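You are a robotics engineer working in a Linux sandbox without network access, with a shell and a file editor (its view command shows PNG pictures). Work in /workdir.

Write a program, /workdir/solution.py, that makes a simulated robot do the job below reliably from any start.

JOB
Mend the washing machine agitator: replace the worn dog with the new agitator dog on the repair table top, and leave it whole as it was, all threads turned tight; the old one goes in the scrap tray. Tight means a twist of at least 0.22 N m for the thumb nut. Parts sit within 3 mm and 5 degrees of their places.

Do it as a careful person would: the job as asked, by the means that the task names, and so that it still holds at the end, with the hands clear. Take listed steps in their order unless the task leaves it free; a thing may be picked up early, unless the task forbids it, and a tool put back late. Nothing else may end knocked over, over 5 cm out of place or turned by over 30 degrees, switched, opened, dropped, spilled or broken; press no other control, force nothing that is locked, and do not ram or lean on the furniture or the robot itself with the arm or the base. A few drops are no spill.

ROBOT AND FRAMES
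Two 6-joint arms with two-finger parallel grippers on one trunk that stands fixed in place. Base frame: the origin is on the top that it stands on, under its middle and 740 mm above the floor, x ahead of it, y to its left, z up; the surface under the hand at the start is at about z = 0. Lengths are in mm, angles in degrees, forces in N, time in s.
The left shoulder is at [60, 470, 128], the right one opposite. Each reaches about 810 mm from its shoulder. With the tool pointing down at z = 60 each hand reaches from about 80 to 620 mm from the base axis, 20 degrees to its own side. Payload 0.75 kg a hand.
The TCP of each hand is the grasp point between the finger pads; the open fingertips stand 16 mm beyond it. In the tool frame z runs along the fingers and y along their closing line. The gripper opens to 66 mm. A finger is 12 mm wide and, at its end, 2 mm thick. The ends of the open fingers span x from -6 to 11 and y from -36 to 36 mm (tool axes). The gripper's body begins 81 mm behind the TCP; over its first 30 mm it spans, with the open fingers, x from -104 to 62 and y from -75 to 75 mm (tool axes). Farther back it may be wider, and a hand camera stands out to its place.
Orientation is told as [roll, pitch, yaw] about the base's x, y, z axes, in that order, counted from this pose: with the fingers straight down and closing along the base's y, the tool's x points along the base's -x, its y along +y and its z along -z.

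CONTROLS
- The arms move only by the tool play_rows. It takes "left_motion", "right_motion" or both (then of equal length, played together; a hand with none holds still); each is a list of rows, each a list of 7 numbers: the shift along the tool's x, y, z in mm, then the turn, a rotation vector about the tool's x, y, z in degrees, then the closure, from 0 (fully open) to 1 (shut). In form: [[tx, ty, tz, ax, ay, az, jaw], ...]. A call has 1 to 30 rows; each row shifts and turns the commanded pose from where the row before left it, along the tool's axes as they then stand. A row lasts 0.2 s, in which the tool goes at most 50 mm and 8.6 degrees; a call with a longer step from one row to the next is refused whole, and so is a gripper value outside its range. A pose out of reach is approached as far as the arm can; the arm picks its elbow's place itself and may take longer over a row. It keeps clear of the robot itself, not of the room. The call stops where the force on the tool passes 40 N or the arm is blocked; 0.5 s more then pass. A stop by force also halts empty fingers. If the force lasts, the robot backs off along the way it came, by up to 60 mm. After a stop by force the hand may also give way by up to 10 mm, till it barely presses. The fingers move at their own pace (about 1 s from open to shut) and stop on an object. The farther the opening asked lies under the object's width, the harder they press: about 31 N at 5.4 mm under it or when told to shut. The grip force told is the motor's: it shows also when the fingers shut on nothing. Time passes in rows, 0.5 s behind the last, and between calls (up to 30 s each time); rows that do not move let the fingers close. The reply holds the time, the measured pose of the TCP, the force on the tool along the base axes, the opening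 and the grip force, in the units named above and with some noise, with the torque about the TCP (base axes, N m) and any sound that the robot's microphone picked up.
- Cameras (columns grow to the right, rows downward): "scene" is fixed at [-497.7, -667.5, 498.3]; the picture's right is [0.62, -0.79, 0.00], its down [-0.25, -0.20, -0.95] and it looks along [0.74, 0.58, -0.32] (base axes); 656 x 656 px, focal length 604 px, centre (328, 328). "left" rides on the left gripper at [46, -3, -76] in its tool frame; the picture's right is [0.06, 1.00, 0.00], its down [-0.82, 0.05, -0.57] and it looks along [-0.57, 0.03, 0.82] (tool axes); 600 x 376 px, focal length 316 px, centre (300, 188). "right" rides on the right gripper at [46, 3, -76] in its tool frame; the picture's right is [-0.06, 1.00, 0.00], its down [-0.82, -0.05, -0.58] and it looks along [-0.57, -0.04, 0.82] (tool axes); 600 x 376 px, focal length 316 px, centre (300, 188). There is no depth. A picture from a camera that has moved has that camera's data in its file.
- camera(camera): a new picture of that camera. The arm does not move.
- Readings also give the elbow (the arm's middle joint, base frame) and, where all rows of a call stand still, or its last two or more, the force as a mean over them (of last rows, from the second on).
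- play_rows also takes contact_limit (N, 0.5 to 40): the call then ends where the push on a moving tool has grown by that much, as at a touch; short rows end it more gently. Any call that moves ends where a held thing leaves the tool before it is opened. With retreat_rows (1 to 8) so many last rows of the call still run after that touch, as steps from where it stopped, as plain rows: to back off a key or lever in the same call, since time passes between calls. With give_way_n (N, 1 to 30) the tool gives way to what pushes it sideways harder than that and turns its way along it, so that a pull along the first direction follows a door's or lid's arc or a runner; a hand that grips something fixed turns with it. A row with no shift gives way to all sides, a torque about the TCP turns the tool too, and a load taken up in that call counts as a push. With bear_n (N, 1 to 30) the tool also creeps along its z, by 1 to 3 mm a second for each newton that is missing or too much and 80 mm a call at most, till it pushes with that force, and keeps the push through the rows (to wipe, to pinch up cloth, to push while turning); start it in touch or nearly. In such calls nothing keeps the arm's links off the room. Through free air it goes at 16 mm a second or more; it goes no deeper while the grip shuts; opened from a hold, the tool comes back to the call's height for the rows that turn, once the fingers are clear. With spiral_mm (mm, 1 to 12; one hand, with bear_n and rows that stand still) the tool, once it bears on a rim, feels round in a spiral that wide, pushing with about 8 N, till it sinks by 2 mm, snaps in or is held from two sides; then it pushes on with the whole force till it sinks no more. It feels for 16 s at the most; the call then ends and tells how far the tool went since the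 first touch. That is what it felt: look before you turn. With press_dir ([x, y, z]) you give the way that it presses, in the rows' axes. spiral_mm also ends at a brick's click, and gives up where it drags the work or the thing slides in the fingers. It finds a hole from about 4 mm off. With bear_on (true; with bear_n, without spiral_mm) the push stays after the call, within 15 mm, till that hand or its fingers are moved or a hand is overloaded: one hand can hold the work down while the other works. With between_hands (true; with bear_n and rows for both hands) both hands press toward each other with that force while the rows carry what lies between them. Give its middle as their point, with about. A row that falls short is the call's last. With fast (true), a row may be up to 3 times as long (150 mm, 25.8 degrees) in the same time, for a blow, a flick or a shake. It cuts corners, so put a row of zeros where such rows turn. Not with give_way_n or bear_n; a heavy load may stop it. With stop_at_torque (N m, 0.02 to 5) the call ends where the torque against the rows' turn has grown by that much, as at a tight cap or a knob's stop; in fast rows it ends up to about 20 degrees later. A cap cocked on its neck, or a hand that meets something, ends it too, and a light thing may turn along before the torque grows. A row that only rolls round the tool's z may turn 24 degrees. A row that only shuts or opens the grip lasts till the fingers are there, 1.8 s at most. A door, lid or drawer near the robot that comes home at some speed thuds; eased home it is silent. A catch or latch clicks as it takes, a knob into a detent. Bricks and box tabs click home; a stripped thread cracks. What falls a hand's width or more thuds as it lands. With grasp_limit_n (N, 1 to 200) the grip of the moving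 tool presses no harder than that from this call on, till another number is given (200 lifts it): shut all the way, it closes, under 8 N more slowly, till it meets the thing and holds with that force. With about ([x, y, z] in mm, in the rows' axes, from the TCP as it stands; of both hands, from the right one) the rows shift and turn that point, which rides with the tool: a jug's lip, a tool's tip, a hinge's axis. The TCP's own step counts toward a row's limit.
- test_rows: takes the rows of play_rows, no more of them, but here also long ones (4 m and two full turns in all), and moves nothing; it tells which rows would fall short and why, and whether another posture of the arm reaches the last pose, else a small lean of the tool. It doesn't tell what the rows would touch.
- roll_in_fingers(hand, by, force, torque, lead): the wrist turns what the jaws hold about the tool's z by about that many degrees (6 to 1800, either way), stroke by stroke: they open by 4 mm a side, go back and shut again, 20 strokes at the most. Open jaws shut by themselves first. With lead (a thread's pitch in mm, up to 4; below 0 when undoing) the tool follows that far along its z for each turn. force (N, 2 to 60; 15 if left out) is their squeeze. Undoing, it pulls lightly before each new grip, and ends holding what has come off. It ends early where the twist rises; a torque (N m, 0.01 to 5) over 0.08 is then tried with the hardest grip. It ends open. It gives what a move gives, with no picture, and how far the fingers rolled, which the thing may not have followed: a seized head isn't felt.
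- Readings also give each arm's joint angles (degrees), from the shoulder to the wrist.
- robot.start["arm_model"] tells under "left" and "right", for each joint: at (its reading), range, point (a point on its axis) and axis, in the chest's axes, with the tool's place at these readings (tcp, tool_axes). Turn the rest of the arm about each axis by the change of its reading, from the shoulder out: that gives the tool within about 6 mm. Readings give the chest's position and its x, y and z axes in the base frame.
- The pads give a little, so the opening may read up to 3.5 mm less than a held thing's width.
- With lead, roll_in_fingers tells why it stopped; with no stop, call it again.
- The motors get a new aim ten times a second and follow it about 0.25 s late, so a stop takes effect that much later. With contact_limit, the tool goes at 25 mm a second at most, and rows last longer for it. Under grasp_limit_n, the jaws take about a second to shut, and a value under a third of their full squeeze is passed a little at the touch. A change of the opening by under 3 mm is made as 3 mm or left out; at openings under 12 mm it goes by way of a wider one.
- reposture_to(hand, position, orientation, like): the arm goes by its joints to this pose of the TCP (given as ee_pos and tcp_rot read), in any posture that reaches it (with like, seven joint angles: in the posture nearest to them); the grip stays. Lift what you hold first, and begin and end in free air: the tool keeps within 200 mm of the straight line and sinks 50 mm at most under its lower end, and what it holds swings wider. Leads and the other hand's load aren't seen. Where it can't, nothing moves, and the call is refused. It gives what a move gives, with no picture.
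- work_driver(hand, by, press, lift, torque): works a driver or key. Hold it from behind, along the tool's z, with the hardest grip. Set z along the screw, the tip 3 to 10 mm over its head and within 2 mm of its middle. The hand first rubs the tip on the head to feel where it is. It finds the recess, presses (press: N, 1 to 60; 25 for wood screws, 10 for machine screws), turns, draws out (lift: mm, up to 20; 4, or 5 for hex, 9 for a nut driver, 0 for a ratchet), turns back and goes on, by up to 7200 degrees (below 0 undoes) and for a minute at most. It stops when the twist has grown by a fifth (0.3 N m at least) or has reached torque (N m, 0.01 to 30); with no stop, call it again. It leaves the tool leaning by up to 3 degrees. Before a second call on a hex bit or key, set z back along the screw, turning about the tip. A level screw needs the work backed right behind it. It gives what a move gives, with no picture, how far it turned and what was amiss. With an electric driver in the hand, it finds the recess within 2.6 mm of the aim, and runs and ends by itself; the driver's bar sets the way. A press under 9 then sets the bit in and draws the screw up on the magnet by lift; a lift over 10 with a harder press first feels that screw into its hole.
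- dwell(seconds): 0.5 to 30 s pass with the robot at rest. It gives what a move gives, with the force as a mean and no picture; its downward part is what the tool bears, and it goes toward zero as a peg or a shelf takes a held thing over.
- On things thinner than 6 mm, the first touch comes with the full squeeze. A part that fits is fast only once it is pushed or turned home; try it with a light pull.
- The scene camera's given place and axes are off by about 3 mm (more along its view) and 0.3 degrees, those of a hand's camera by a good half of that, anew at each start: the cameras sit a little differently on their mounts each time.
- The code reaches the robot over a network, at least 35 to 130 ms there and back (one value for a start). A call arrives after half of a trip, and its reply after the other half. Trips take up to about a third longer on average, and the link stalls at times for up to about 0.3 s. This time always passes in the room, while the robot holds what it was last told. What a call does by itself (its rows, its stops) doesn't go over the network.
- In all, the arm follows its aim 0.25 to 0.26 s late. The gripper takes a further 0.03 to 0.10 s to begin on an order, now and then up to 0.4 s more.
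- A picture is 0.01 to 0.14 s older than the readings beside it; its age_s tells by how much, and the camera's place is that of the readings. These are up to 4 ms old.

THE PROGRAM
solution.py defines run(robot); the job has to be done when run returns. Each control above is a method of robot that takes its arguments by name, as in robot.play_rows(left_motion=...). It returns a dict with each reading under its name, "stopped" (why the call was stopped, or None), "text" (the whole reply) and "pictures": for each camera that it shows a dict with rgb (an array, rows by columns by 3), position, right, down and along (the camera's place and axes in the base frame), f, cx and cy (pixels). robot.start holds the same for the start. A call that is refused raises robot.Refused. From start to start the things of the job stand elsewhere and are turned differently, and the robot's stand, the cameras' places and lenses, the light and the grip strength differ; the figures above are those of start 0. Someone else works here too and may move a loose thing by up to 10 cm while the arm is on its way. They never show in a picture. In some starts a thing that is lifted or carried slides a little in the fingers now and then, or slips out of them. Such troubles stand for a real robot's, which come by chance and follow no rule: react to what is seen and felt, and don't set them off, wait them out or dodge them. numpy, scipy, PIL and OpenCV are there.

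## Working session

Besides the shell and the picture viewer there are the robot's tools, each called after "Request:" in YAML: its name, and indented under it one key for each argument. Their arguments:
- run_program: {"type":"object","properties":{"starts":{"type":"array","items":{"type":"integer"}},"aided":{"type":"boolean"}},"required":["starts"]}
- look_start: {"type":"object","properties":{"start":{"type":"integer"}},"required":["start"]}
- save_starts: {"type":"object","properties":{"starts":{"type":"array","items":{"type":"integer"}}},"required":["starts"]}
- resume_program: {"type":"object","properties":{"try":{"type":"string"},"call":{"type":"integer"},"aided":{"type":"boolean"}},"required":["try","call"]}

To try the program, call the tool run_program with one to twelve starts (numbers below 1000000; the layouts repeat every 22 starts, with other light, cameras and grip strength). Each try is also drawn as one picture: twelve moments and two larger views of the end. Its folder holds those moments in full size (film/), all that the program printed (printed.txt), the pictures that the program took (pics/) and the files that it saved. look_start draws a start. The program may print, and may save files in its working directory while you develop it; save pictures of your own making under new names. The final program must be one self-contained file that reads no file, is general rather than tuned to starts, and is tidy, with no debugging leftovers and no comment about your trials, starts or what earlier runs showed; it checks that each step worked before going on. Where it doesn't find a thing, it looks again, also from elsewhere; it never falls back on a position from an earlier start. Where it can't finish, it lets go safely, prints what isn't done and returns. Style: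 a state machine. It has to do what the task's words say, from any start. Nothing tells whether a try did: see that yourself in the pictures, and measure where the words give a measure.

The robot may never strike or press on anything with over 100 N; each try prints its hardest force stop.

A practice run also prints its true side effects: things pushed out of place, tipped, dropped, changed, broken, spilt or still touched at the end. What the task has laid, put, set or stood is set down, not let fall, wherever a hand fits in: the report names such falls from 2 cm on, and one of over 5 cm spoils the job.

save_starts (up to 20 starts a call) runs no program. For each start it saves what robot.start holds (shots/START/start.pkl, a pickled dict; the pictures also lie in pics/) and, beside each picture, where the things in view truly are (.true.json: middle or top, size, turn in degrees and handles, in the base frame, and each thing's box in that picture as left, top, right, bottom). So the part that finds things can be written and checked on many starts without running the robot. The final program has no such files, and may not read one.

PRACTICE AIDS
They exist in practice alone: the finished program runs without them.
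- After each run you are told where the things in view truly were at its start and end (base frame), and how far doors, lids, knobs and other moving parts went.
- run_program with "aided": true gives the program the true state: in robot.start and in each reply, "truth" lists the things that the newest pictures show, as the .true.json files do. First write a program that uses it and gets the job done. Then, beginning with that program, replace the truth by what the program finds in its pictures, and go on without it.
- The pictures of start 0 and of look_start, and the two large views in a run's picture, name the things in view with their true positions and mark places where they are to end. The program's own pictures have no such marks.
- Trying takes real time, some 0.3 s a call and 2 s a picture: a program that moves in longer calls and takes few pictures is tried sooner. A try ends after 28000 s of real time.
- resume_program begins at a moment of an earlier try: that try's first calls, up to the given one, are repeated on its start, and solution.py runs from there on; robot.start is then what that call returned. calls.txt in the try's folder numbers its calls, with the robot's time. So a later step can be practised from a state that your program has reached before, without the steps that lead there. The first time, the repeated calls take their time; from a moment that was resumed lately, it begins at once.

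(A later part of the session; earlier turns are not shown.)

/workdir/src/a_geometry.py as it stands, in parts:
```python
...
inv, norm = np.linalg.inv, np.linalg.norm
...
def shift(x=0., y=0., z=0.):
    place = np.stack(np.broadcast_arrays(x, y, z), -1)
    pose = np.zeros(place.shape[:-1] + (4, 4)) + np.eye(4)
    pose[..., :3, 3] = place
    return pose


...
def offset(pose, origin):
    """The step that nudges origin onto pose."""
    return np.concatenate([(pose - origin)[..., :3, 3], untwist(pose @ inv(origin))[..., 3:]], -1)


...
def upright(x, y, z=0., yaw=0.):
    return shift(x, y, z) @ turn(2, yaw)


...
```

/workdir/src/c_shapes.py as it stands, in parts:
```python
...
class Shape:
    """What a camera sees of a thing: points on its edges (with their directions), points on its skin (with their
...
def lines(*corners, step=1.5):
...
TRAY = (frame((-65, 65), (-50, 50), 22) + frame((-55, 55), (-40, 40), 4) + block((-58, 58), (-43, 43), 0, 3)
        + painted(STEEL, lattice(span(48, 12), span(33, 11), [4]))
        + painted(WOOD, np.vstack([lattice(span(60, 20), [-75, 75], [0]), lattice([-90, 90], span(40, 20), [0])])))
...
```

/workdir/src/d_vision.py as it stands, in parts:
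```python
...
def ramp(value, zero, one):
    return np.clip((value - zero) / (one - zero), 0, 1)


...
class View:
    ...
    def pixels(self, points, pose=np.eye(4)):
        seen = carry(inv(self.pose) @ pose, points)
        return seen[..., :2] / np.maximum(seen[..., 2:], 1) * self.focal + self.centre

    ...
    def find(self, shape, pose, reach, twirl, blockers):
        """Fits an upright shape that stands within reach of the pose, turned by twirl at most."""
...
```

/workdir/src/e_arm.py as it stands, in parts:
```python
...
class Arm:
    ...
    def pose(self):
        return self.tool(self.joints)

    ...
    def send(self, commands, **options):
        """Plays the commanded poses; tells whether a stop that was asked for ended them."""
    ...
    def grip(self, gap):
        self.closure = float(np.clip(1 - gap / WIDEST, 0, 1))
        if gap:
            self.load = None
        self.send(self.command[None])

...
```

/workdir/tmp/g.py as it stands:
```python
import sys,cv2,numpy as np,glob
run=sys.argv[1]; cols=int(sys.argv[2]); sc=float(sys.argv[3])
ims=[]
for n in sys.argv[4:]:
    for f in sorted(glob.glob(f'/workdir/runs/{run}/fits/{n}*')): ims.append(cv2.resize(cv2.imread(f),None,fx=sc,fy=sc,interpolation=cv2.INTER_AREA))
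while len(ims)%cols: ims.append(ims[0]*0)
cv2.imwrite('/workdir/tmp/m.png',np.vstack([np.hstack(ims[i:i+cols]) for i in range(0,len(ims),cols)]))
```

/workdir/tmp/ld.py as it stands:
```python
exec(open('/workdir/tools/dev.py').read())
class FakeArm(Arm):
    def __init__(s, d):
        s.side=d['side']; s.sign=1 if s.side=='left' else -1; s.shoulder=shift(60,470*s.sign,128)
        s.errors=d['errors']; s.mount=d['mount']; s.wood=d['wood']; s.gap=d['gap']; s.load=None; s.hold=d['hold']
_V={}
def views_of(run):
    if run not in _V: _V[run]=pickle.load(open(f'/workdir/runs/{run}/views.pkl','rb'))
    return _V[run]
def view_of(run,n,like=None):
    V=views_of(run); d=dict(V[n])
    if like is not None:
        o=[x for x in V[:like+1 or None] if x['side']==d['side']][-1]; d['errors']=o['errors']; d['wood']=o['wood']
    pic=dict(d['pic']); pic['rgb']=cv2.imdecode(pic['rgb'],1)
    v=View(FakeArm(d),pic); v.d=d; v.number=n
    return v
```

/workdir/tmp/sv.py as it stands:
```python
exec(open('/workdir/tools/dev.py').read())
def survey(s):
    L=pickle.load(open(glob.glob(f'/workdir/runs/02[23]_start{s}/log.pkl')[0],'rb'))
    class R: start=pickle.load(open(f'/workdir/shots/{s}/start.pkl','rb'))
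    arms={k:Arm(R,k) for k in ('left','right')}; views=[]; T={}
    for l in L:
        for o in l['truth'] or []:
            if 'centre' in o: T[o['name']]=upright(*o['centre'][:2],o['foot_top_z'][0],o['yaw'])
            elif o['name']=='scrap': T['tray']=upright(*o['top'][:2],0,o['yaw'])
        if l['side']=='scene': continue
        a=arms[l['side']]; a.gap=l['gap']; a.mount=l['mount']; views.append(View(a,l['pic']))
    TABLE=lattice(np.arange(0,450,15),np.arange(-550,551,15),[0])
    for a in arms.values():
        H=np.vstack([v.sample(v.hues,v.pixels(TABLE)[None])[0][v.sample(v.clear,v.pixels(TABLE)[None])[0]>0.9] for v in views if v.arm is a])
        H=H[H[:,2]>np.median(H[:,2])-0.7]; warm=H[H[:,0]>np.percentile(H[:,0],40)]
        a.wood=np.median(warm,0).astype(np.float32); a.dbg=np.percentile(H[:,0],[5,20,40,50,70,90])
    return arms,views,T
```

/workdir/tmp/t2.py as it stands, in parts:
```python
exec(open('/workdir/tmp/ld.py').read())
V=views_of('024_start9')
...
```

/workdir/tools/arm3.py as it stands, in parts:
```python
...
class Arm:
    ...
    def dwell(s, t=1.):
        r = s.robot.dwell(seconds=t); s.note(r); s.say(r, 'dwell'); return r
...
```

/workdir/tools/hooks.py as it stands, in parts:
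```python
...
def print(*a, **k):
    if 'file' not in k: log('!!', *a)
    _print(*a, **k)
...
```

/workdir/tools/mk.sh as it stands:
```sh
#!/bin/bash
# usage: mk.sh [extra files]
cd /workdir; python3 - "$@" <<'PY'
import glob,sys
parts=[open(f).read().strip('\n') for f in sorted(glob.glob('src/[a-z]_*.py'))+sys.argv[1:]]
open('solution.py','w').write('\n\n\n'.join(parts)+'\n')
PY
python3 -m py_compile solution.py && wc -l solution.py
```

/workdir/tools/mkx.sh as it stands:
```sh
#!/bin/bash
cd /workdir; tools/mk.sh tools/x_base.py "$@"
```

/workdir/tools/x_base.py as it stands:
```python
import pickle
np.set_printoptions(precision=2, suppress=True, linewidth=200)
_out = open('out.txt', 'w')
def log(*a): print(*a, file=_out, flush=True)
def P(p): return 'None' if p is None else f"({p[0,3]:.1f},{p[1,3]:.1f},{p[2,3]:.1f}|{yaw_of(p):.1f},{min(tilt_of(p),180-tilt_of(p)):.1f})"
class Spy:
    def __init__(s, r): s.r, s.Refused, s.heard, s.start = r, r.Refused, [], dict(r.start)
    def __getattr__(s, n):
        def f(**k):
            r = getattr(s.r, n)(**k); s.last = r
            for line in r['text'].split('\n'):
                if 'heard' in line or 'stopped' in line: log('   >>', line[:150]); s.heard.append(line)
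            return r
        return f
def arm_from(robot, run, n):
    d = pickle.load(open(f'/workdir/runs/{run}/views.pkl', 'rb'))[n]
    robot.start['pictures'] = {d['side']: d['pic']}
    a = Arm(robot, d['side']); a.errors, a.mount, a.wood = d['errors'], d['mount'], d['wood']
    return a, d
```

```bash
cd /workdir && cat > tools/x2.py <<'E'
def run(robot):
    R = Spy(robot); a, d = arm_from(R, '024_start9', 26); a.closure = 1 - 54 / 66
    home = a.pose
    def st(tag): log(tag, P(a.pose), 'F', R.last['right_force'], 'M', R.last['right_torque'], 'off', offset(a.pose, home)[:3], a.gap)
    def truth():
        r = robot.camera(camera='right'); log('   ', [(o['name'], o.get('centre'), o.get('yaw'), o.get('tilt'), o.get('foot_top_z')) for o in r['truth'] if 'base' in o['name'] or 'cup' in o['name']])
    def up(base, z): return inv(a.shoulder) @ shift(z=z) @ a.shoulder @ base
    def pull(n=(3, 4, 5, 6, 7, 9, 11, 13)):
        R.heard.clear(); base = a.command
        for z in n:
            a.send(up(base, z)[None]); st(f'  pull {z}')
            if R.heard: break
        truth(); a.send(np.array([base] * 2))
    def press(n):
        R.heard.clear(); base = a.command
        for z in n:
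            a.send(up(base, -z)[None]); st(f'  press {z}')
            if R.heard: break
        a.send(np.array([base] * 2)); truth()
    def gentle():
        for g in (36, 31): a.grip(g)
        a.grip(0); st('gripped')
    gentle(); pull(); press((6, 10, 12, 14, 16, 18, 20))
    log('again, same grip'); pull(); press((6, 10, 12, 14, 16, 18, 20))
    log('again, new grip'); a.grip(54); gentle(); pull(); press((10, 14, 18))
    log('again'); a.grip(54); R.dwell(seconds=10); gentle(); pull()
E
tools/mkx.sh tools/x2.py
```

```text
1650 solution.py
```

Request:
resume_program:
  try: "024_start9"
  call: 72
  aided: true

```text
start 9: the program ran to its end; ended at 251 s after 66 calls; force stops 0; side effects: ag cup is still touched; picture: runs/028_start9/film.png
truly, at the start (base frame, mm): agitator base middle [197.0, -115.0, 105.0], turned -95.0 degrees; thrust ring middle [197.0, -115.0, 57.0], turned -95.0 degrees; agitator dog middle [200.0, -362.0, 11.0], turned -146.0 degrees; auger sleeve middle [197.0, -115.0, 108.0], turned -95.0 degrees; retainer plate middle [197.0, -115.0, 166.0], turned -95.0 degrees; softener cup middle [197.0, -115.0, 198.0], turned -95.0 degrees; scrap top [212.0, 225.0, 4.0], turned -107.0 degrees; leaflet middle [443.0, -407.0, 133.0], turned -87.0 degrees; washer parts box middle [530.0, 420.0, 40.0], turned -78.0 degrees; scrap tray middle [212.0, 225.0, 11.0], turned -107.0 degrees
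truly, at the end (base frame, mm): agitator base middle [199.0, -115.0, 105.0], turned -94.0 degrees; thrust ring middle [199.0, -115.0, 57.0], turned -94.0 degrees; agitator dog middle [200.0, -362.0, 11.0], turned -146.0 degrees; auger sleeve middle [199.0, -115.0, 108.0], turned -94.0 degrees; retainer plate middle [199.0, -115.0, 166.0], turned -94.0 degrees; softener cup middle [198.0, -115.0, 198.0], turned -92.0 degrees; scrap top [212.0, 225.0, 4.0], turned -107.0 degrees; leaflet middle [443.0, -407.0, 133.0], turned -87.0 degrees; scrap tray middle [212.0, 225.0, 11.0], turned -107.0 degrees; washer parts box middle [530.0, 420.0, 40.0], turned -78.0 degrees
```

```bash
cd /workdir && cat runs/028_start9/out.txt | cut -c1-170
```

```text
gripped (200.5,-118.5,233.7|135.1,10.1) F [1.0, 1.1, -0.2] M [0.02, -0.1, -0.06] off [-0.51 -0.69  0.21] 28.1
  pull 3 (200.3,-118.8,233.7|135.1,10.0) F [-1.6, -1.8, -6.2] M [0.32, -0.23, -0.06] off [-0.72 -0.99  0.21] 28.1
   >> heard: pop
  pull 4 (199.7,-119.0,235.2|135.2,10.1) F [-1.0, -3.2, -3.8] M [0.1, -0.14, -0.02] off [-1.32 -1.17  1.72] 28.1
    [('agitator base', [197.0, -115.0, 105.0], -95.0, 0, [0.0, 210.0]), ('softener cup', [196.0, -116.0, 199.0], -94.0, 0, [163.0, 236.0])]
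  press 6 (199.8,-118.4,235.0|135.1,10.3) F [0.7, 2.0, 9.2] M [-0.48, 0.12, -0.05] off [-1.21 -0.57  1.51] 28.1
  press 10 (199.4,-118.7,234.7|135.0,10.5) F [0.6, 0.1, 13.0] M [-0.46, 0.13, -0.03] off [-1.61 -0.87  1.19] 28.1
  press 12 (199.4,-119.0,234.1|135.1,10.8) F [-0.2, 0.0, 13.3] M [-0.45, 0.13, -0.06] off [-1.62 -1.17  0.58] 28.1
   >> heard: snap
  press 14 (199.3,-119.2,233.7|135.1,10.9) F [0.3, -1.6, 15.5] M [-0.55, 0.34, -0.02] off [-1.72 -1.37  0.18] 28.1
    [('agitator base', [197.0, -115.0, 105.0], -95.0, 0, [0.0, 210.0]), ('softener cup', [197.0, -115.0, 198.0], -94.0, 0, [161.0, 234.0])]
again, same grip
  pull 3 (200.2,-118.9,233.8|135.2,10.0) F [-2.9, -5.9, -9.4] M [0.53, -0.22, -0.03] off [-0.82 -1.09  0.31] 28.1
  pull 4 (200.4,-119.3,233.8|135.3,9.7) F [-3.3, -5.6, -12.5] M [0.58, -0.29, -0.01] off [-0.63 -1.49  0.31] 28.1
  pull 5 (200.5,-119.4,233.9|135.4,9.6) F [-3.6, -6.2, -13.7] M [0.64, -0.29, -0.02] off [-0.53 -1.59  0.42] 28.1
  pull 6 (200.5,-119.7,233.8|135.4,9.6) F [-2.4, -5.9, -14.9] M [0.59, -0.24, 0.01] off [-0.43 -1.89  0.33] 28.1
  pull 7 (200.1,-120.3,233.9|135.5,9.5) F [-3.1, -6.2, -14.8] M [0.47, -0.13, -0.02] off [-0.84 -2.49  0.43] 28.3
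  pull 9 (200.1,-120.9,234.5|135.5,9.3) F [-3.4, -7.1, -16.1] M [0.31, -0.11, 0.01] off [-0.85 -3.09  1.03] 28.3
  pull 11 (200.1,-121.2,235.0|135.5,9.3) F [-3.0, -7.6, -17.0] M [0.22, -0.09, 0.03] off [-0.86 -3.38  1.54] 28.3
  pull 13 (199.9,-121.9,235.6|135.6,9.3) F [-3.8, -7.9, -18.6] M [0.13, -0.06, 0.07] off [-1.07 -4.08  2.15] 28.3
    [('agitator base', [196.0, -120.0, 107.0], -94.0, 1, [0.0, 214.0]), ('softener cup', [196.0, -119.0, 200.0], -94.0, 1, [163.0, 237.0])]
  press 6 (201.4,-118.7,233.7|135.1,9.8) F [2.1, 2.7, 8.1] M [-0.54, 0.2, -0.08] off [ 0.39 -0.91  0.19] 28.3
  press 10 (201.3,-118.8,233.5|134.9,10.1) F [1.1, 0.7, 11.3] M [-0.5, 0.21, -0.12] off [ 0.29 -1.01 -0.03] 28.3
  press 12 (201.2,-118.8,233.4|134.9,10.3) F [1.2, 0.3, 13.2] M [-0.51, 0.22, -0.12] off [ 0.19 -1.   -0.14] 28.3
  press 14 (201.2,-118.8,233.3|134.7,10.4) F [1.2, 0.4, 14.4] M [-0.52, 0.23, -0.13] off [ 0.19 -1.   -0.15] 28.3
  press 16 (201.2,-118.9,233.2|134.7,10.7) F [0.7, -0.6, 16.6] M [-0.6, 0.25, -0.06] off [ 0.19 -1.1  -0.26] 28.3
  press 18 (201.0,-119.0,233.2|134.6,10.8) F [1.4, -1.3, 18.2] M [-0.56, 0.22, -0.12] off [-0.01 -1.2  -0.27] 28.4
  press 20 (201.0,-119.0,233.1|134.6,11.0) F [-0.6, -3.7, 20.9] M [-0.56, 0.28, -0.15] off [-0.01 -1.2  -0.37] 28.4
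    [('agitator base', [198.0, -115.0, 105.0], -94.0, 0, [0.0, 210.0]), ('softener cup', [198.0, -115.0, 198.0], -93.0, 0, [161.0, 234.0])]
again, new grip
gripped (201.4,-119.5,234.6|135.1,9.9) F [-2.2, -4.0, 0.4] M [0.17, -0.17, 0.07] off [ 0.37 -1.69  1.1 ] 28.3
  pull 3 (201.4,-119.4,234.6|135.1,9.8) F [-3.5, -5.8, -5.1] M [0.5, -0.31, -0.09] off [ 0.37 -1.59  1.11] 28.3
  pull 4 (201.5,-119.4,234.7|135.1,9.8) F [-1.6, -4.6, -6.3] M [0.36, -0.14, -0.03] off [ 0.47 -1.59  1.21] 28.3
  pull 5 (201.5,-119.4,234.7|135.1,9.8) F [-2.0, -5.7, -7.3] M [0.43, -0.19, -0.01] off [ 0.47 -1.59  1.21] 28.3
  pull 6 (201.3,-119.5,234.7|135.2,9.7) F [-2.9, -5.2, -8.7] M [0.43, -0.15, -0.04] off [ 0.37 -1.69  1.21] 28.3
  pull 7 (201.3,-119.9,234.8|135.2,9.6) F [-2.7, -6.8, -10.4] M [0.47, -0.19, 0.01] off [ 0.36 -2.09  1.31] 28.3
  pull 9 (200.9,-120.6,234.7|135.3,9.5) F [-2.7, -5.8, -13.5] M [0.43, -0.19, 0.04] off [-0.05 -2.79  1.22] 28.3
  pull 11 (201.2,-121.1,235.5|135.3,9.3) F [-1.3, -7.2, -13.4] M [0.38, -0.14, 0.03] off [ 0.25 -3.29  2.03] 28.3
  pull 13 (201.1,-121.7,235.9|135.3,9.3) F [-3.1, -7.1, -15.1] M [0.22, -0.09, 0.05] off [ 0.14 -3.88  2.44] 28.3
    [('agitator base', [197.0, -119.0, 106.0], -94.0, 1, [0.0, 212.0]), ('softener cup', [197.0, -119.0, 199.0], -93.0, 1, [162.0, 236.0])]
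  press 10 (202.1,-119.5,234.5|134.7,10.2) F [1.3, 1.2, 12.2] M [-0.56, 0.24, -0.12] off [ 1.08 -1.7   0.96] 28.3
  press 14 (202.0,-119.5,234.3|134.6,10.6) F [1.4, -2.0, 15.3] M [-0.57, 0.29, -0.06] off [ 0.98 -1.7   0.84] 28.3
  press 18 (201.8,-119.4,234.2|134.5,10.9) F [1.2, -0.4, 18.8] M [-0.53, 0.25, -0.09] off [ 0.79 -1.6   0.71] 28.3
    [('agitator base', [199.0, -116.0, 105.0], -94.0, 0, [0.0, 210.0]), ('softener cup', [199.0, -116.0, 198.0], -93.0, 0, [161.0, 234.0])]
again
gripped (201.6,-119.8,235.6|135.1,10.0) F [-1.7, -3.5, 0.1] M [0.21, -0.04, -0.09] off [ 0.67 -1.99  2.08] 28.1
  pull 3 (201.7,-119.7,235.6|135.1,9.9) F [-1.4, -3.5, -4.6] M [0.48, -0.18, -0.12] off [ 0.67 -1.89  2.08] 28.1
  pull 4 (201.6,-119.7,235.6|135.2,9.8) F [-2.3, -4.3, -5.6] M [0.42, -0.25, -0.14] off [ 0.57 -1.89  2.1 ] 28.1
  pull 5 (201.5,-119.7,235.7|135.2,9.8) F [-2.8, -4.7, -5.2] M [0.39, -0.24, -0.07] off [ 0.57 -1.89  2.2 ] 28.1
  pull 6 (201.5,-119.7,235.7|135.2,9.7) F [-3.1, -5.3, -8.1] M [0.45, -0.27, -0.07] off [ 0.57 -1.89  2.21] 28.1
  pull 7 (201.5,-119.7,235.7|135.3,9.6) F [-1.3, -5.0, -9.5] M [0.45, -0.27, -0.06] off [ 0.57 -1.89  2.21] 28.1
  pull 9 (201.3,-120.2,235.8|135.3,9.6) F [-2.7, -6.3, -11.9] M [0.47, -0.23, 0.01] off [ 0.36 -2.38  2.33] 28.3
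  pull 11 (201.3,-120.8,236.3|135.4,9.5) F [-4.0, -7.0, -13.0] M [0.42, -0.18, 0.03] off [ 0.35 -2.98  2.84] 28.3
  pull 13 (200.8,-120.9,237.3|135.4,9.4) F [-3.9, -6.7, -14.4] M [0.27, -0.1, 0.04] off [-0.15 -3.07  3.85] 28.3
    [('agitator base', [197.0, -119.0, 106.0], -93.0, 1, [0.0, 213.0]), ('softener cup', [197.0, -118.0, 199.0], -92.0, 1, [162.0, 236.0])]
```

```bash
cd /workdir && cat > tmp/t3.py <<'E'
exec(open('/workdir/tmp/sv.py').read())
ims=[]
for s in range(22):
    arms,views,T=survey(s)
    best=None; fp=[]; vals=[]
    for v in views:
        warm,red,light=np.moveaxis(v.hues-v.arm.wood,-1,0)
        m=warm-2.5*red
        known=v.clear*ramp(light,-1.45,-1.05)
        y=(m>0.3)&(known>0.5)
        n,lab,st,cen=cv2.connectedComponentsWithStats(y.astype(np.uint8))
        p=v.pixels(np.array([[0,0,11.]]),T['agitator dog'])[0]
        for i in range(1,n):
            if st[i,4]<12: continue
            if norm(cen[i]-p)<45: vals.append(np.median(m[lab==i]))
            else: fp.append((int(st[i,4]),round(float(np.median(m[lab==i])),2),round(float(np.median(light[lab==i])),1)))
    print(s,'dog',np.round(vals,2),'fp',len(fp),sorted(fp)[::-1][:4])
E
python3 tmp/t3.py
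```

```text
0 dog [0.66 0.48 0.51 0.44 0.42] fp 20 [(9283, 0.61, -0.4), (4872, 0.44, -0.7), (3657, 0.64, -0.4), (3284, 0.62, -0.5)]
1 dog [0.7  0.47 0.6 ] fp 35 [(4399, 0.41, -0.3), (3773, 0.49, -0.5), (3262, 0.4, -0.3), (2429, 0.56, -0.6)]
2 dog [0.64 0.81 0.64] fp 26 [(3052, 0.43, -0.8), (2189, 0.48, -0.8), (1775, 0.46, -0.8), (1725, 0.33, -0.1)]
3 dog [0.78 0.72 0.9  0.81 0.72 0.72] fp 36 [(6398, 0.45, -0.6), (3818, 0.48, -0.6), (2095, 0.48, -0.7), (1769, 0.42, -0.7)]
4 dog [0.74 0.81 0.94 1.05 0.88] fp 31 [(4439, 0.51, -0.6), (2222, 0.35, -0.7), (2016, 0.41, -0.7), (1806, 0.43, -0.7)]
5 dog [0.72 0.84 0.96 1.03 0.94] fp 29 [(2503, 0.39, -0.8), (2162, 0.44, -0.7), (2080, 0.44, -0.8), (2030, 0.38, -0.8)]
6 dog [0.62 0.89 0.59 0.79 0.89 0.89 0.62 0.67] fp 30 [(8528, 0.66, -0.7), (8261, 0.6, -0.6), (6448, 0.52, -0.4), (3753, 0.44, -0.7)]
7 dog [0.82 0.73 0.72 0.78 0.93 0.8  0.65 0.59] fp 36 [(12644, 0.72, -0.3), (11097, 0.68, -0.3), (8374, 0.63, -0.3), (3746, 0.44, -0.4)]
8 dog [0.73 0.76 0.53 0.63] fp 38 [(8054, 0.78, -0.5), (6182, 0.54, -0.5), (6120, 0.62, -0.4), (2917, 0.52, -0.3)]
9 dog [0.63 0.63 0.83 0.89 0.74 0.77] fp 23 [(7863, 0.61, -0.5), (4883, 0.43, -0.7), (2102, 0.34, -0.4), (1898, 0.4, -0.7)]
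10 dog [1.04 0.87 0.82 0.97 0.82 0.68 0.56 0.52] fp 32 [(12073, 0.66, -0.4), (11913, 0.61, -0.5), (6993, 0.59, -0.4), (4782, 0.41, -0.5)]
11 dog [0.98 0.77 0.85 0.97 0.89 0.79 0.68 0.62] fp 29 [(6155, 0.4, -0.7), (1876, 0.42, -0.7), (1634, 0.42, -0.8), (1206, 0.41, -0.8)]
12 dog [0.63 0.51 0.84 0.87 0.87 0.82 0.73 0.75] fp 21 [(4359, 0.57, -0.5), (4037, 0.53, -0.4), (3671, 0.43, -0.7), (3441, 0.46, -0.6)]
13 dog [0.73 0.93 0.88 0.9  1.   0.88] fp 41 [(4313, 0.44, -0.8), (4136, 0.4, -0.7), (2578, 0.43, -0.7), (2480, 0.42, -0.5)]
14 dog [0.93 0.96 0.8  0.98 0.85 0.78 0.65 0.63] fp 41 [(6068, 0.45, -0.6), (2937, 0.46, -0.8), (2006, 0.45, -0.7), (1898, 0.39, -0.7)]
15 dog [0.63 0.84 0.91 1.01 0.91] fp 22 [(10109, 0.66, -0.5), (4809, 0.56, -0.7), (4034, 0.48, -0.7), (1618, 0.66, -0.3)]
16 dog [1.1  0.88 0.85 0.91 0.92 0.75 0.61 0.58] fp 35 [(5728, 0.46, -0.4), (4474, 0.37, -0.3), (4097, 0.59, -0.6), (3429, 0.49, -0.6)]
17 dog [0.85 0.76 0.91 0.75 0.59 0.55] fp 30 [(9240, 0.49, -0.6), (3804, 0.49, -0.7), (2087, 0.47, -0.7), (1475, 0.4, -0.8)]
18 dog [0.77 0.54 0.46 0.45] fp 31 [(5380, 0.47, -0.7), (3980, 0.59, -0.6), (3161, 0.63, -0.4), (2294, 0.42, -0.7)]
19 dog [0.64 0.85 0.96 0.94 0.68 0.75] fp 35 [(6482, 0.48, -0.5), (4216, 0.46, -0.7), (4140, 0.6, -0.5), (3346, 0.42, -0.6)]
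20 dog [0.98 0.8  0.42 0.99 0.48 0.7  0.55] fp 27 [(6614, 0.62, -0.6), (5586, 0.46, -0.5), (5216, 0.51, -0.4), (4703, 0.51, -0.2)]
21 dog [0.73 0.82 0.89 0.92 0.82 0.73 0.74] fp 30 [(2922, 0.43, -0.8), (2205, 0.37, -0.5), (2158, 0.45, -0.8), (2022, 0.45, -0.6)]
```

```bash
cd /workdir && python3 - <<'E'
import cv2,numpy as np,glob
f=['024_start10/fits/022_scraptray','024_start10/fits/250_scraptray','024_start10/fits/097_scraptray']+[x[5:-4] for x in glob.glob('runs/024_start9/fits/*scraptray*')][:1]
I=[cv2.imread(f'runs/{x}.jpg')[250:752,250:1000] for x in f]
cv2.imwrite('tmp/m.png',np.vstack([np.hstack(I[:2]),np.hstack(I[2:])]))
E
cat shots/10/pics/000_scene.true.json | python3 -c "
import json,sys
for o in json.load(sys.stdin): 
    if 'scrap' in o['name'] or 'box' in o['name']: print(o)"
```

```text
Traceback (most recent call last):
  File "<string>", line 4, in <module>
    if 'scrap' in o['name'] or 'box' in o['name']: print(o)
                  ~^^^^^^^^
TypeError: string indices must be integers, not 'str'
```

View /workdir/tmp/m.png

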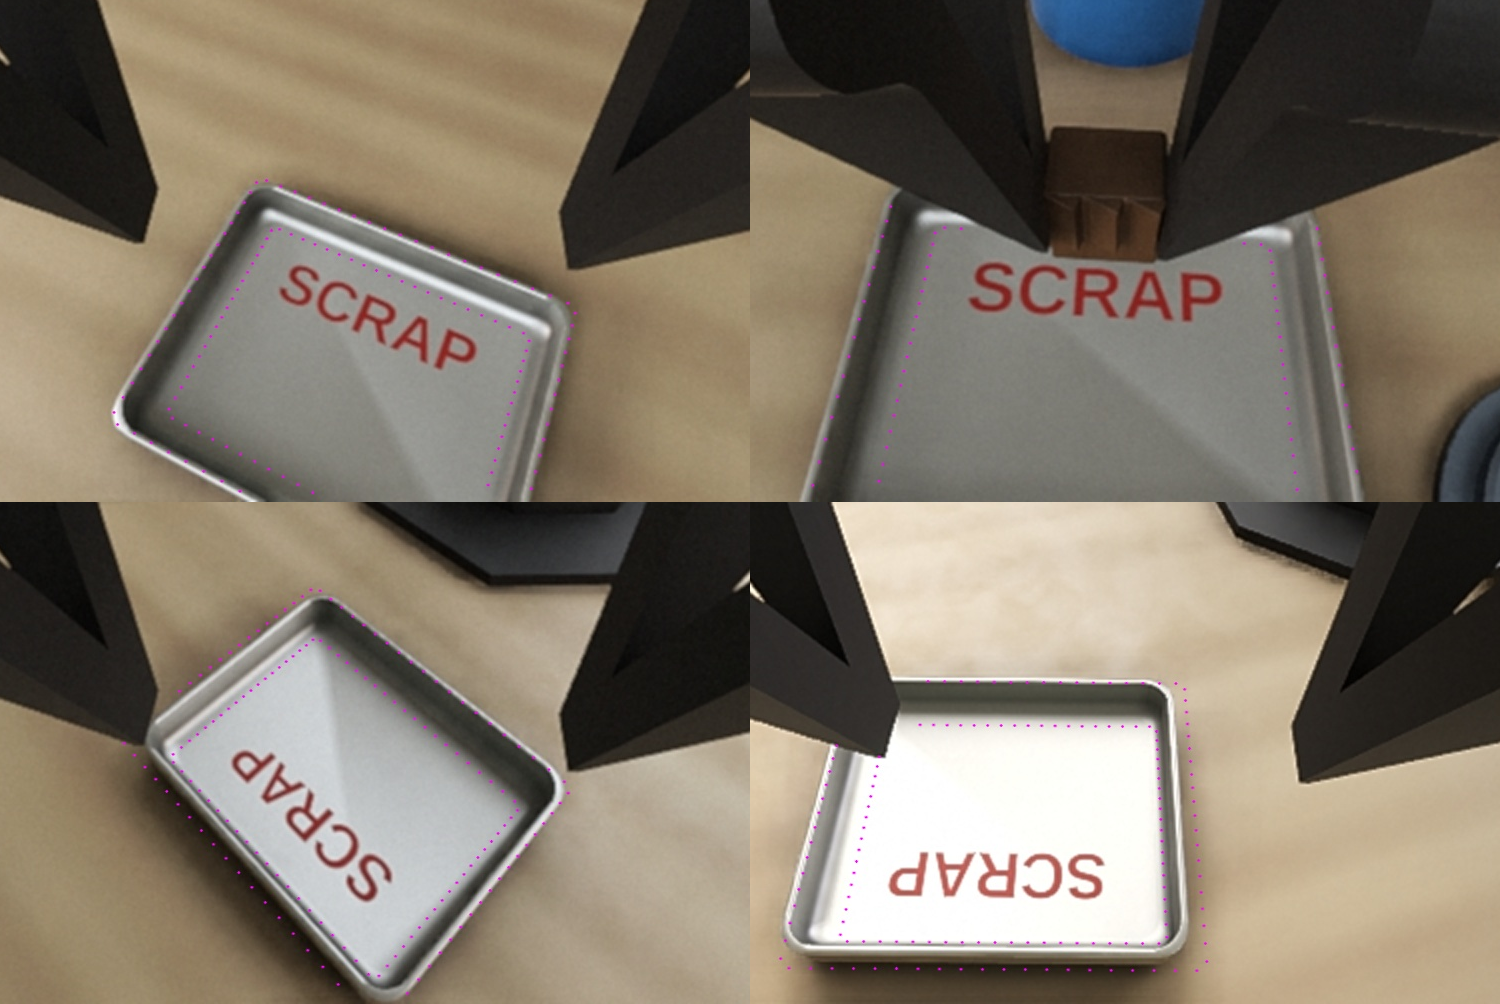

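```bash
cd /workdir && cat > tmp/t4.py <<'E'
exec(open('/workdir/tmp/ld.py').read())
V=[(view_of('024_start10',n,-1),upright(285,532,0,89.4)) for n in (22,59,96,97,134,135,172,210,250)]
for n,d in enumerate(views_of('024_start9')):
    if glob.glob(f'/workdir/runs/024_start9/fits/{n:03d}_scraptray*'): V.append((view_of('024_start9',n,-1),upright(212,225,0,-107)))
def rim(a,b,z,c=8): return sum((lines((-a+c,s*b,z),(a-c,s*b,z))+lines((s*a,-b+c,z),(s*a,b-c,z)) for s in (-1,1)),Shape())
skin=Shape(skin=TRAY.skin)
res=[]
for o in (-3,-2.5,-2,-1.5,-1,-0.5,0):
  for w in (2,2.5,3,3.5,4):
    S=rim(65+o,50+o,21)+rim(65+o-w,50+o-w,21.5)+skin
    F=[v.find(S,g,20,8,[]) for v,g in V]
    res.append((np.mean([f.edges for f in F]),o,w,np.mean([f.pose[2,3] for f in F]),np.round([f.edges for f in F],2)))
for r in sorted(res,key=lambda r:-r[0])[:8]: print(r)
o,w=sorted(res,key=lambda r:-r[0])[0][1:3]; S=rim(65+o,50+o,21)+rim(65+o-w,50+o-w,21.5)+skin
for v,g in V: f=v.find(S,g,40,23,[]); print(f.pose[:3,3],round(f.edges,2),round(f.colour,2))
E
python3 tmp/t4.py; sed -i 's/y=(m>0.3)&(known>0.5)/y=(ramp(m,0.25,0.5)*ramp(warm,0.1,0.3)>0.5)\&(known>0.5)/' tmp/t3.py; python3 tmp/t3.py | cut -c1-150
```

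```text
(np.float64(0.9503997758816829), -1, 2.5, np.float64(1.9198693830733438), array([0.93, 0.96, 0.96, 0.8 , 0.96, 1.  , 0.96, 0.96, 0.95, 0.99, 0.95, 1.  ]))
(np.float64(0.9463976437461344), 0, 2.5, np.float64(-1.3829600847944195), array([0.93, 0.96, 0.96, 0.9 , 0.96, 0.88, 0.97, 0.97, 0.96, 1.  , 0.98, 0.87]))
(np.float64(0.9441761735854789), -0.5, 3, np.float64(1.0142660399083112), array([0.93, 0.95, 0.96, 0.99, 0.95, 1.  , 0.96, 0.95, 0.86, 0.88, 0.9 , 1.  ]))
(np.float64(0.9415898009249561), 0, 3, np.float64(-0.34363025509372175), array([0.93, 0.95, 0.96, 0.88, 0.95, 1.  , 0.95, 0.96, 0.87, 0.89, 0.95, 0.99]))
(np.float64(0.941221527258242), -0.5, 2.5, np.float64(0.28227635062247547), array([0.98, 0.99, 0.97, 0.79, 0.96, 0.88, 0.97, 0.98, 0.95, 1.  , 0.97, 0.85]))
(np.float64(0.9382389202050874), -1, 3, np.float64(2.2376711614433042), array([0.93, 0.95, 0.96, 1.  , 0.95, 0.98, 0.96, 0.95, 0.84, 0.85, 0.91, 1.  ]))
(np.float64(0.9379972340445458), -1.5, 2.5, np.float64(3.4312592715271126), array([0.93, 0.96, 0.96, 0.81, 0.96, 0.99, 0.96, 0.96, 0.95, 0.97, 0.81, 1.  ]))
(np.float64(0.9188887354092308), -1.5, 3, np.float64(4.388084633506069), array([0.93, 0.95, 0.96, 0.99, 0.95, 0.91, 0.95, 0.95, 0.8 , 0.81, 0.84, 0.99]))
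[281.97 532.44   2.28] 0.93 0.76
[281.82 532.85   2.15] 0.96 0.72
[281.77 532.83   2.21] 0.96 0.76
[286.07 533.94   2.2 ] 0.8 0.76
[281.92 532.91   2.29] 0.96 0.72
[283.24 533.87   1.94] 1.0 0.75
[281.68 532.83   2.4 ] 0.96 0.73
[281.79 532.94   2.23] 0.96 0.73
[279.14 532.99   1.77] 0.95 0.62
[216.3  226.97   0.95] 0.99 0.79
[215.49 224.15   1.73] 0.95 0.76
[216.58 224.41   0.87] 1.0 0.67
0 dog [0.7  0.49 0.52 0.49 0.49] fp 5 [(75, 0.58, -0.3), (66, 0.57, -0.3), (57, 0.58, -0.3), (41, 0.48, -0.2)]
1 dog [0.76 0.51 0.61] fp 8 [(150, 0.63, -0.2), (73, 0.57, -0.2), (68, 0.54, -0.4), (66, 0.53, -0.3)]
2 dog [0.71 0.91 0.69] fp 0 []
3 dog [0.84 0.76 0.99 0.85 0.74 0.72] fp 9 [(401, 0.65, -0.4), (390, 0.68, -0.2), (380, 1.06, 0.1), (170, 0.66, 0.0)]
4 dog [0.8  0.86 0.96 1.06 0.89] fp 0 []
5 dog [0.77 0.91 1.   1.05 0.99] fp 0 []
6 dog [0.98 0.81 0.93 0.9  0.63 0.69] fp 2 [(32, 0.48, -0.3), (26, 0.48, -0.4)]
7 dog [0.82 0.81 0.74 0.78 0.94 0.82 0.67 0.6 ] fp 10 [(361, 0.61, -0.4), (273, 0.59, -0.3), (149, 0.63, -0.3), (126, 0.59, -0.3)]
8 dog [0.81 0.68 0.77] fp 6 [(244, 0.62, -0.2), (222, 0.62, -0.2), (101, 0.58, -0.1), (98, 0.58, -0.1)]
9 dog [0.86 0.92 0.77 0.79] fp 0 []
10 dog [1.06 0.91 0.87 1.   0.84 0.69 0.57 0.52] fp 3 [(79, 0.57, 0.0), (69, 0.56, -0.1), (39, 0.59, -0.1)]
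11 dog [1.03 0.85 0.89 0.99 0.94 0.83 0.71 0.63] fp 5 [(83, 0.64, -0.1), (64, 0.56, -0.2), (50, 0.51, -0.3), (45, 0.56, -0.4)]
12 dog [0.57 0.86 0.9  0.9  0.85 0.76 0.77] fp 1 [(15, 0.43, -0.3)]
13 dog [0.77 0.96 0.92 0.92 1.02 0.9 ] fp 0 []
14 dog [0.93 1.   0.88 0.98 0.88 0.79 0.67 0.64] fp 13 [(390, 0.66, -0.1), (161, 0.61, -0.2), (136, 0.59, -0.3), (120, 0.59, -0.4)]
15 dog [0.88 0.97 1.05 0.95] fp 0 []
16 dog [1.11 0.92 0.87 0.93 0.94 0.78 0.61 0.58] fp 5 [(154, 0.61, -0.3), (141, 0.63, -0.3), (45, 0.51, -0.5), (35, 0.49, -0.6)]
17 dog [0.88 0.8  0.93 0.77 0.61 0.56] fp 7 [(305, 0.89, 0.2), (298, 1.02, 0.1), (88, 0.6, -0.3), (78, 0.58, -0.4)]
18 dog [0.8  0.54 0.55 0.48] fp 1 [(257, 0.5, -0.1)]
19 dog [0.89 1.   0.95 0.7  0.77] fp 2 [(57, 0.54, -0.2), (51, 0.52, -0.2)]
20 dog [1.01 0.86 0.47 1.01 0.52 0.72 0.56] fp 3 [(98, 0.6, -0.1), (88, 0.59, -0.2), (77, 0.65, -0.1)]
21 dog [0.78 0.9  0.93 0.97 0.84 0.76 0.77] fp 3 [(173, 0.65, -0.2), (144, 0.6, -0.3), (115, 0.62, -0.4)]
```

```bash
cd /workdir && cat > tmp/t2.py <<'E'
exec(open('/workdir/tmp/ld.py').read())
V=views_of('024_start10')
for k,o in V[253]['truth'].items(): print({a:b for a,b in o.items() if a in ('name','centre','size','yaw','foot_top_z')})
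E
python3 tmp/t2.py; cat tmp/pl.py; grep -il "carrier" runs/0[01]*/out.txt | head -3; python3 tmp/g.py 024_start10 2 0.65 246 248 232 242
```

```text
{'name': 'agitator base', 'centre': [197.0, 231.0, 105.0], 'size': [220.0, 220.0, 210.0], 'yaw': -54.0, 'foot_top_z': [0.0, 210.0]}
{'name': 'thrust ring', 'centre': [197.0, 231.0, 58.0], 'size': [96.0, 96.0, 5.0], 'yaw': -54.0, 'foot_top_z': [55.0, 60.0]}
{'name': 'dog carrier', 'centre': [198.0, 231.0, 113.0], 'size': [77.0, 77.0, 11.0], 'yaw': -54.0, 'foot_top_z': [107.0, 118.0]}
{'name': 'agitator dog', 'centre': [171.0, -53.0, 11.0], 'size': [16.0, 18.0, 22.0], 'yaw': -124.0, 'foot_top_z': [0.0, 22.0]}
{'name': 'auger sleeve', 'centre': [411.0, 347.0, 48.0], 'size': [124.0, 124.0, 96.0], 'yaw': 5.0, 'foot_top_z': [0.0, 96.0]}
{'name': 'retainer plate', 'centre': [237.0, 398.0, 10.0], 'size': [90.0, 90.0, 20.0], 'yaw': 71.0, 'foot_top_z': [0.0, 20.0]}
{'name': 'thumb nut', 'centre': [512.0, 598.0, 9.0], 'size': [34.0, 34.0, 18.0], 'yaw': 130.0, 'foot_top_z': [0.0, 18.0]}
{'name': 'softener cup', 'centre': [437.0, 524.0, 37.0], 'size': [84.0, 84.0, 73.0], 'yaw': 6.0, 'foot_top_z': [0.0, 73.0]}
{'name': 'scrap', 'size': [124.0, 94.0], 'yaw': -90.0}
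{'name': 'scrap tray', 'centre': [279.0, 531.0, 11.0], 'size': [130.0, 100.0, 22.0], 'yaw': -90.0, 'foot_top_z': [0.0, 22.0]}
{'name': 'leaflet', 'centre': [498.0, -25.0, 133.0], 'size': [420.0, 193.0, 265.0], 'yaw': -88.0, 'foot_top_z': [0.0, 265.0]}
exec(open('/workdir/tmp/sv.py').read())
import time,sys
E=pickle.load(open('tmp/errors.pkl','rb'))
def setup(s):
    arms,views,T=survey(s)
    for k,a in arms.items(): a.errors=E[s][k]
    for v in views: v.place()
    r=Room(); r.agitator.pose=T['agitator base']; r.tray.pose=T['tray']; r.leaflet.pose=T['leaflet']; r.new_dog.pose=T['agitator dog']
    r.note_clutter(views)
    return list(arms.values()),views,r
def xy(p): return f"({p[0,3]:.0f},{p[1,3]:.0f},{yaw_of(p):.0f})"
runs/013_start0/out.txt
runs/014_start0/out.txt
```

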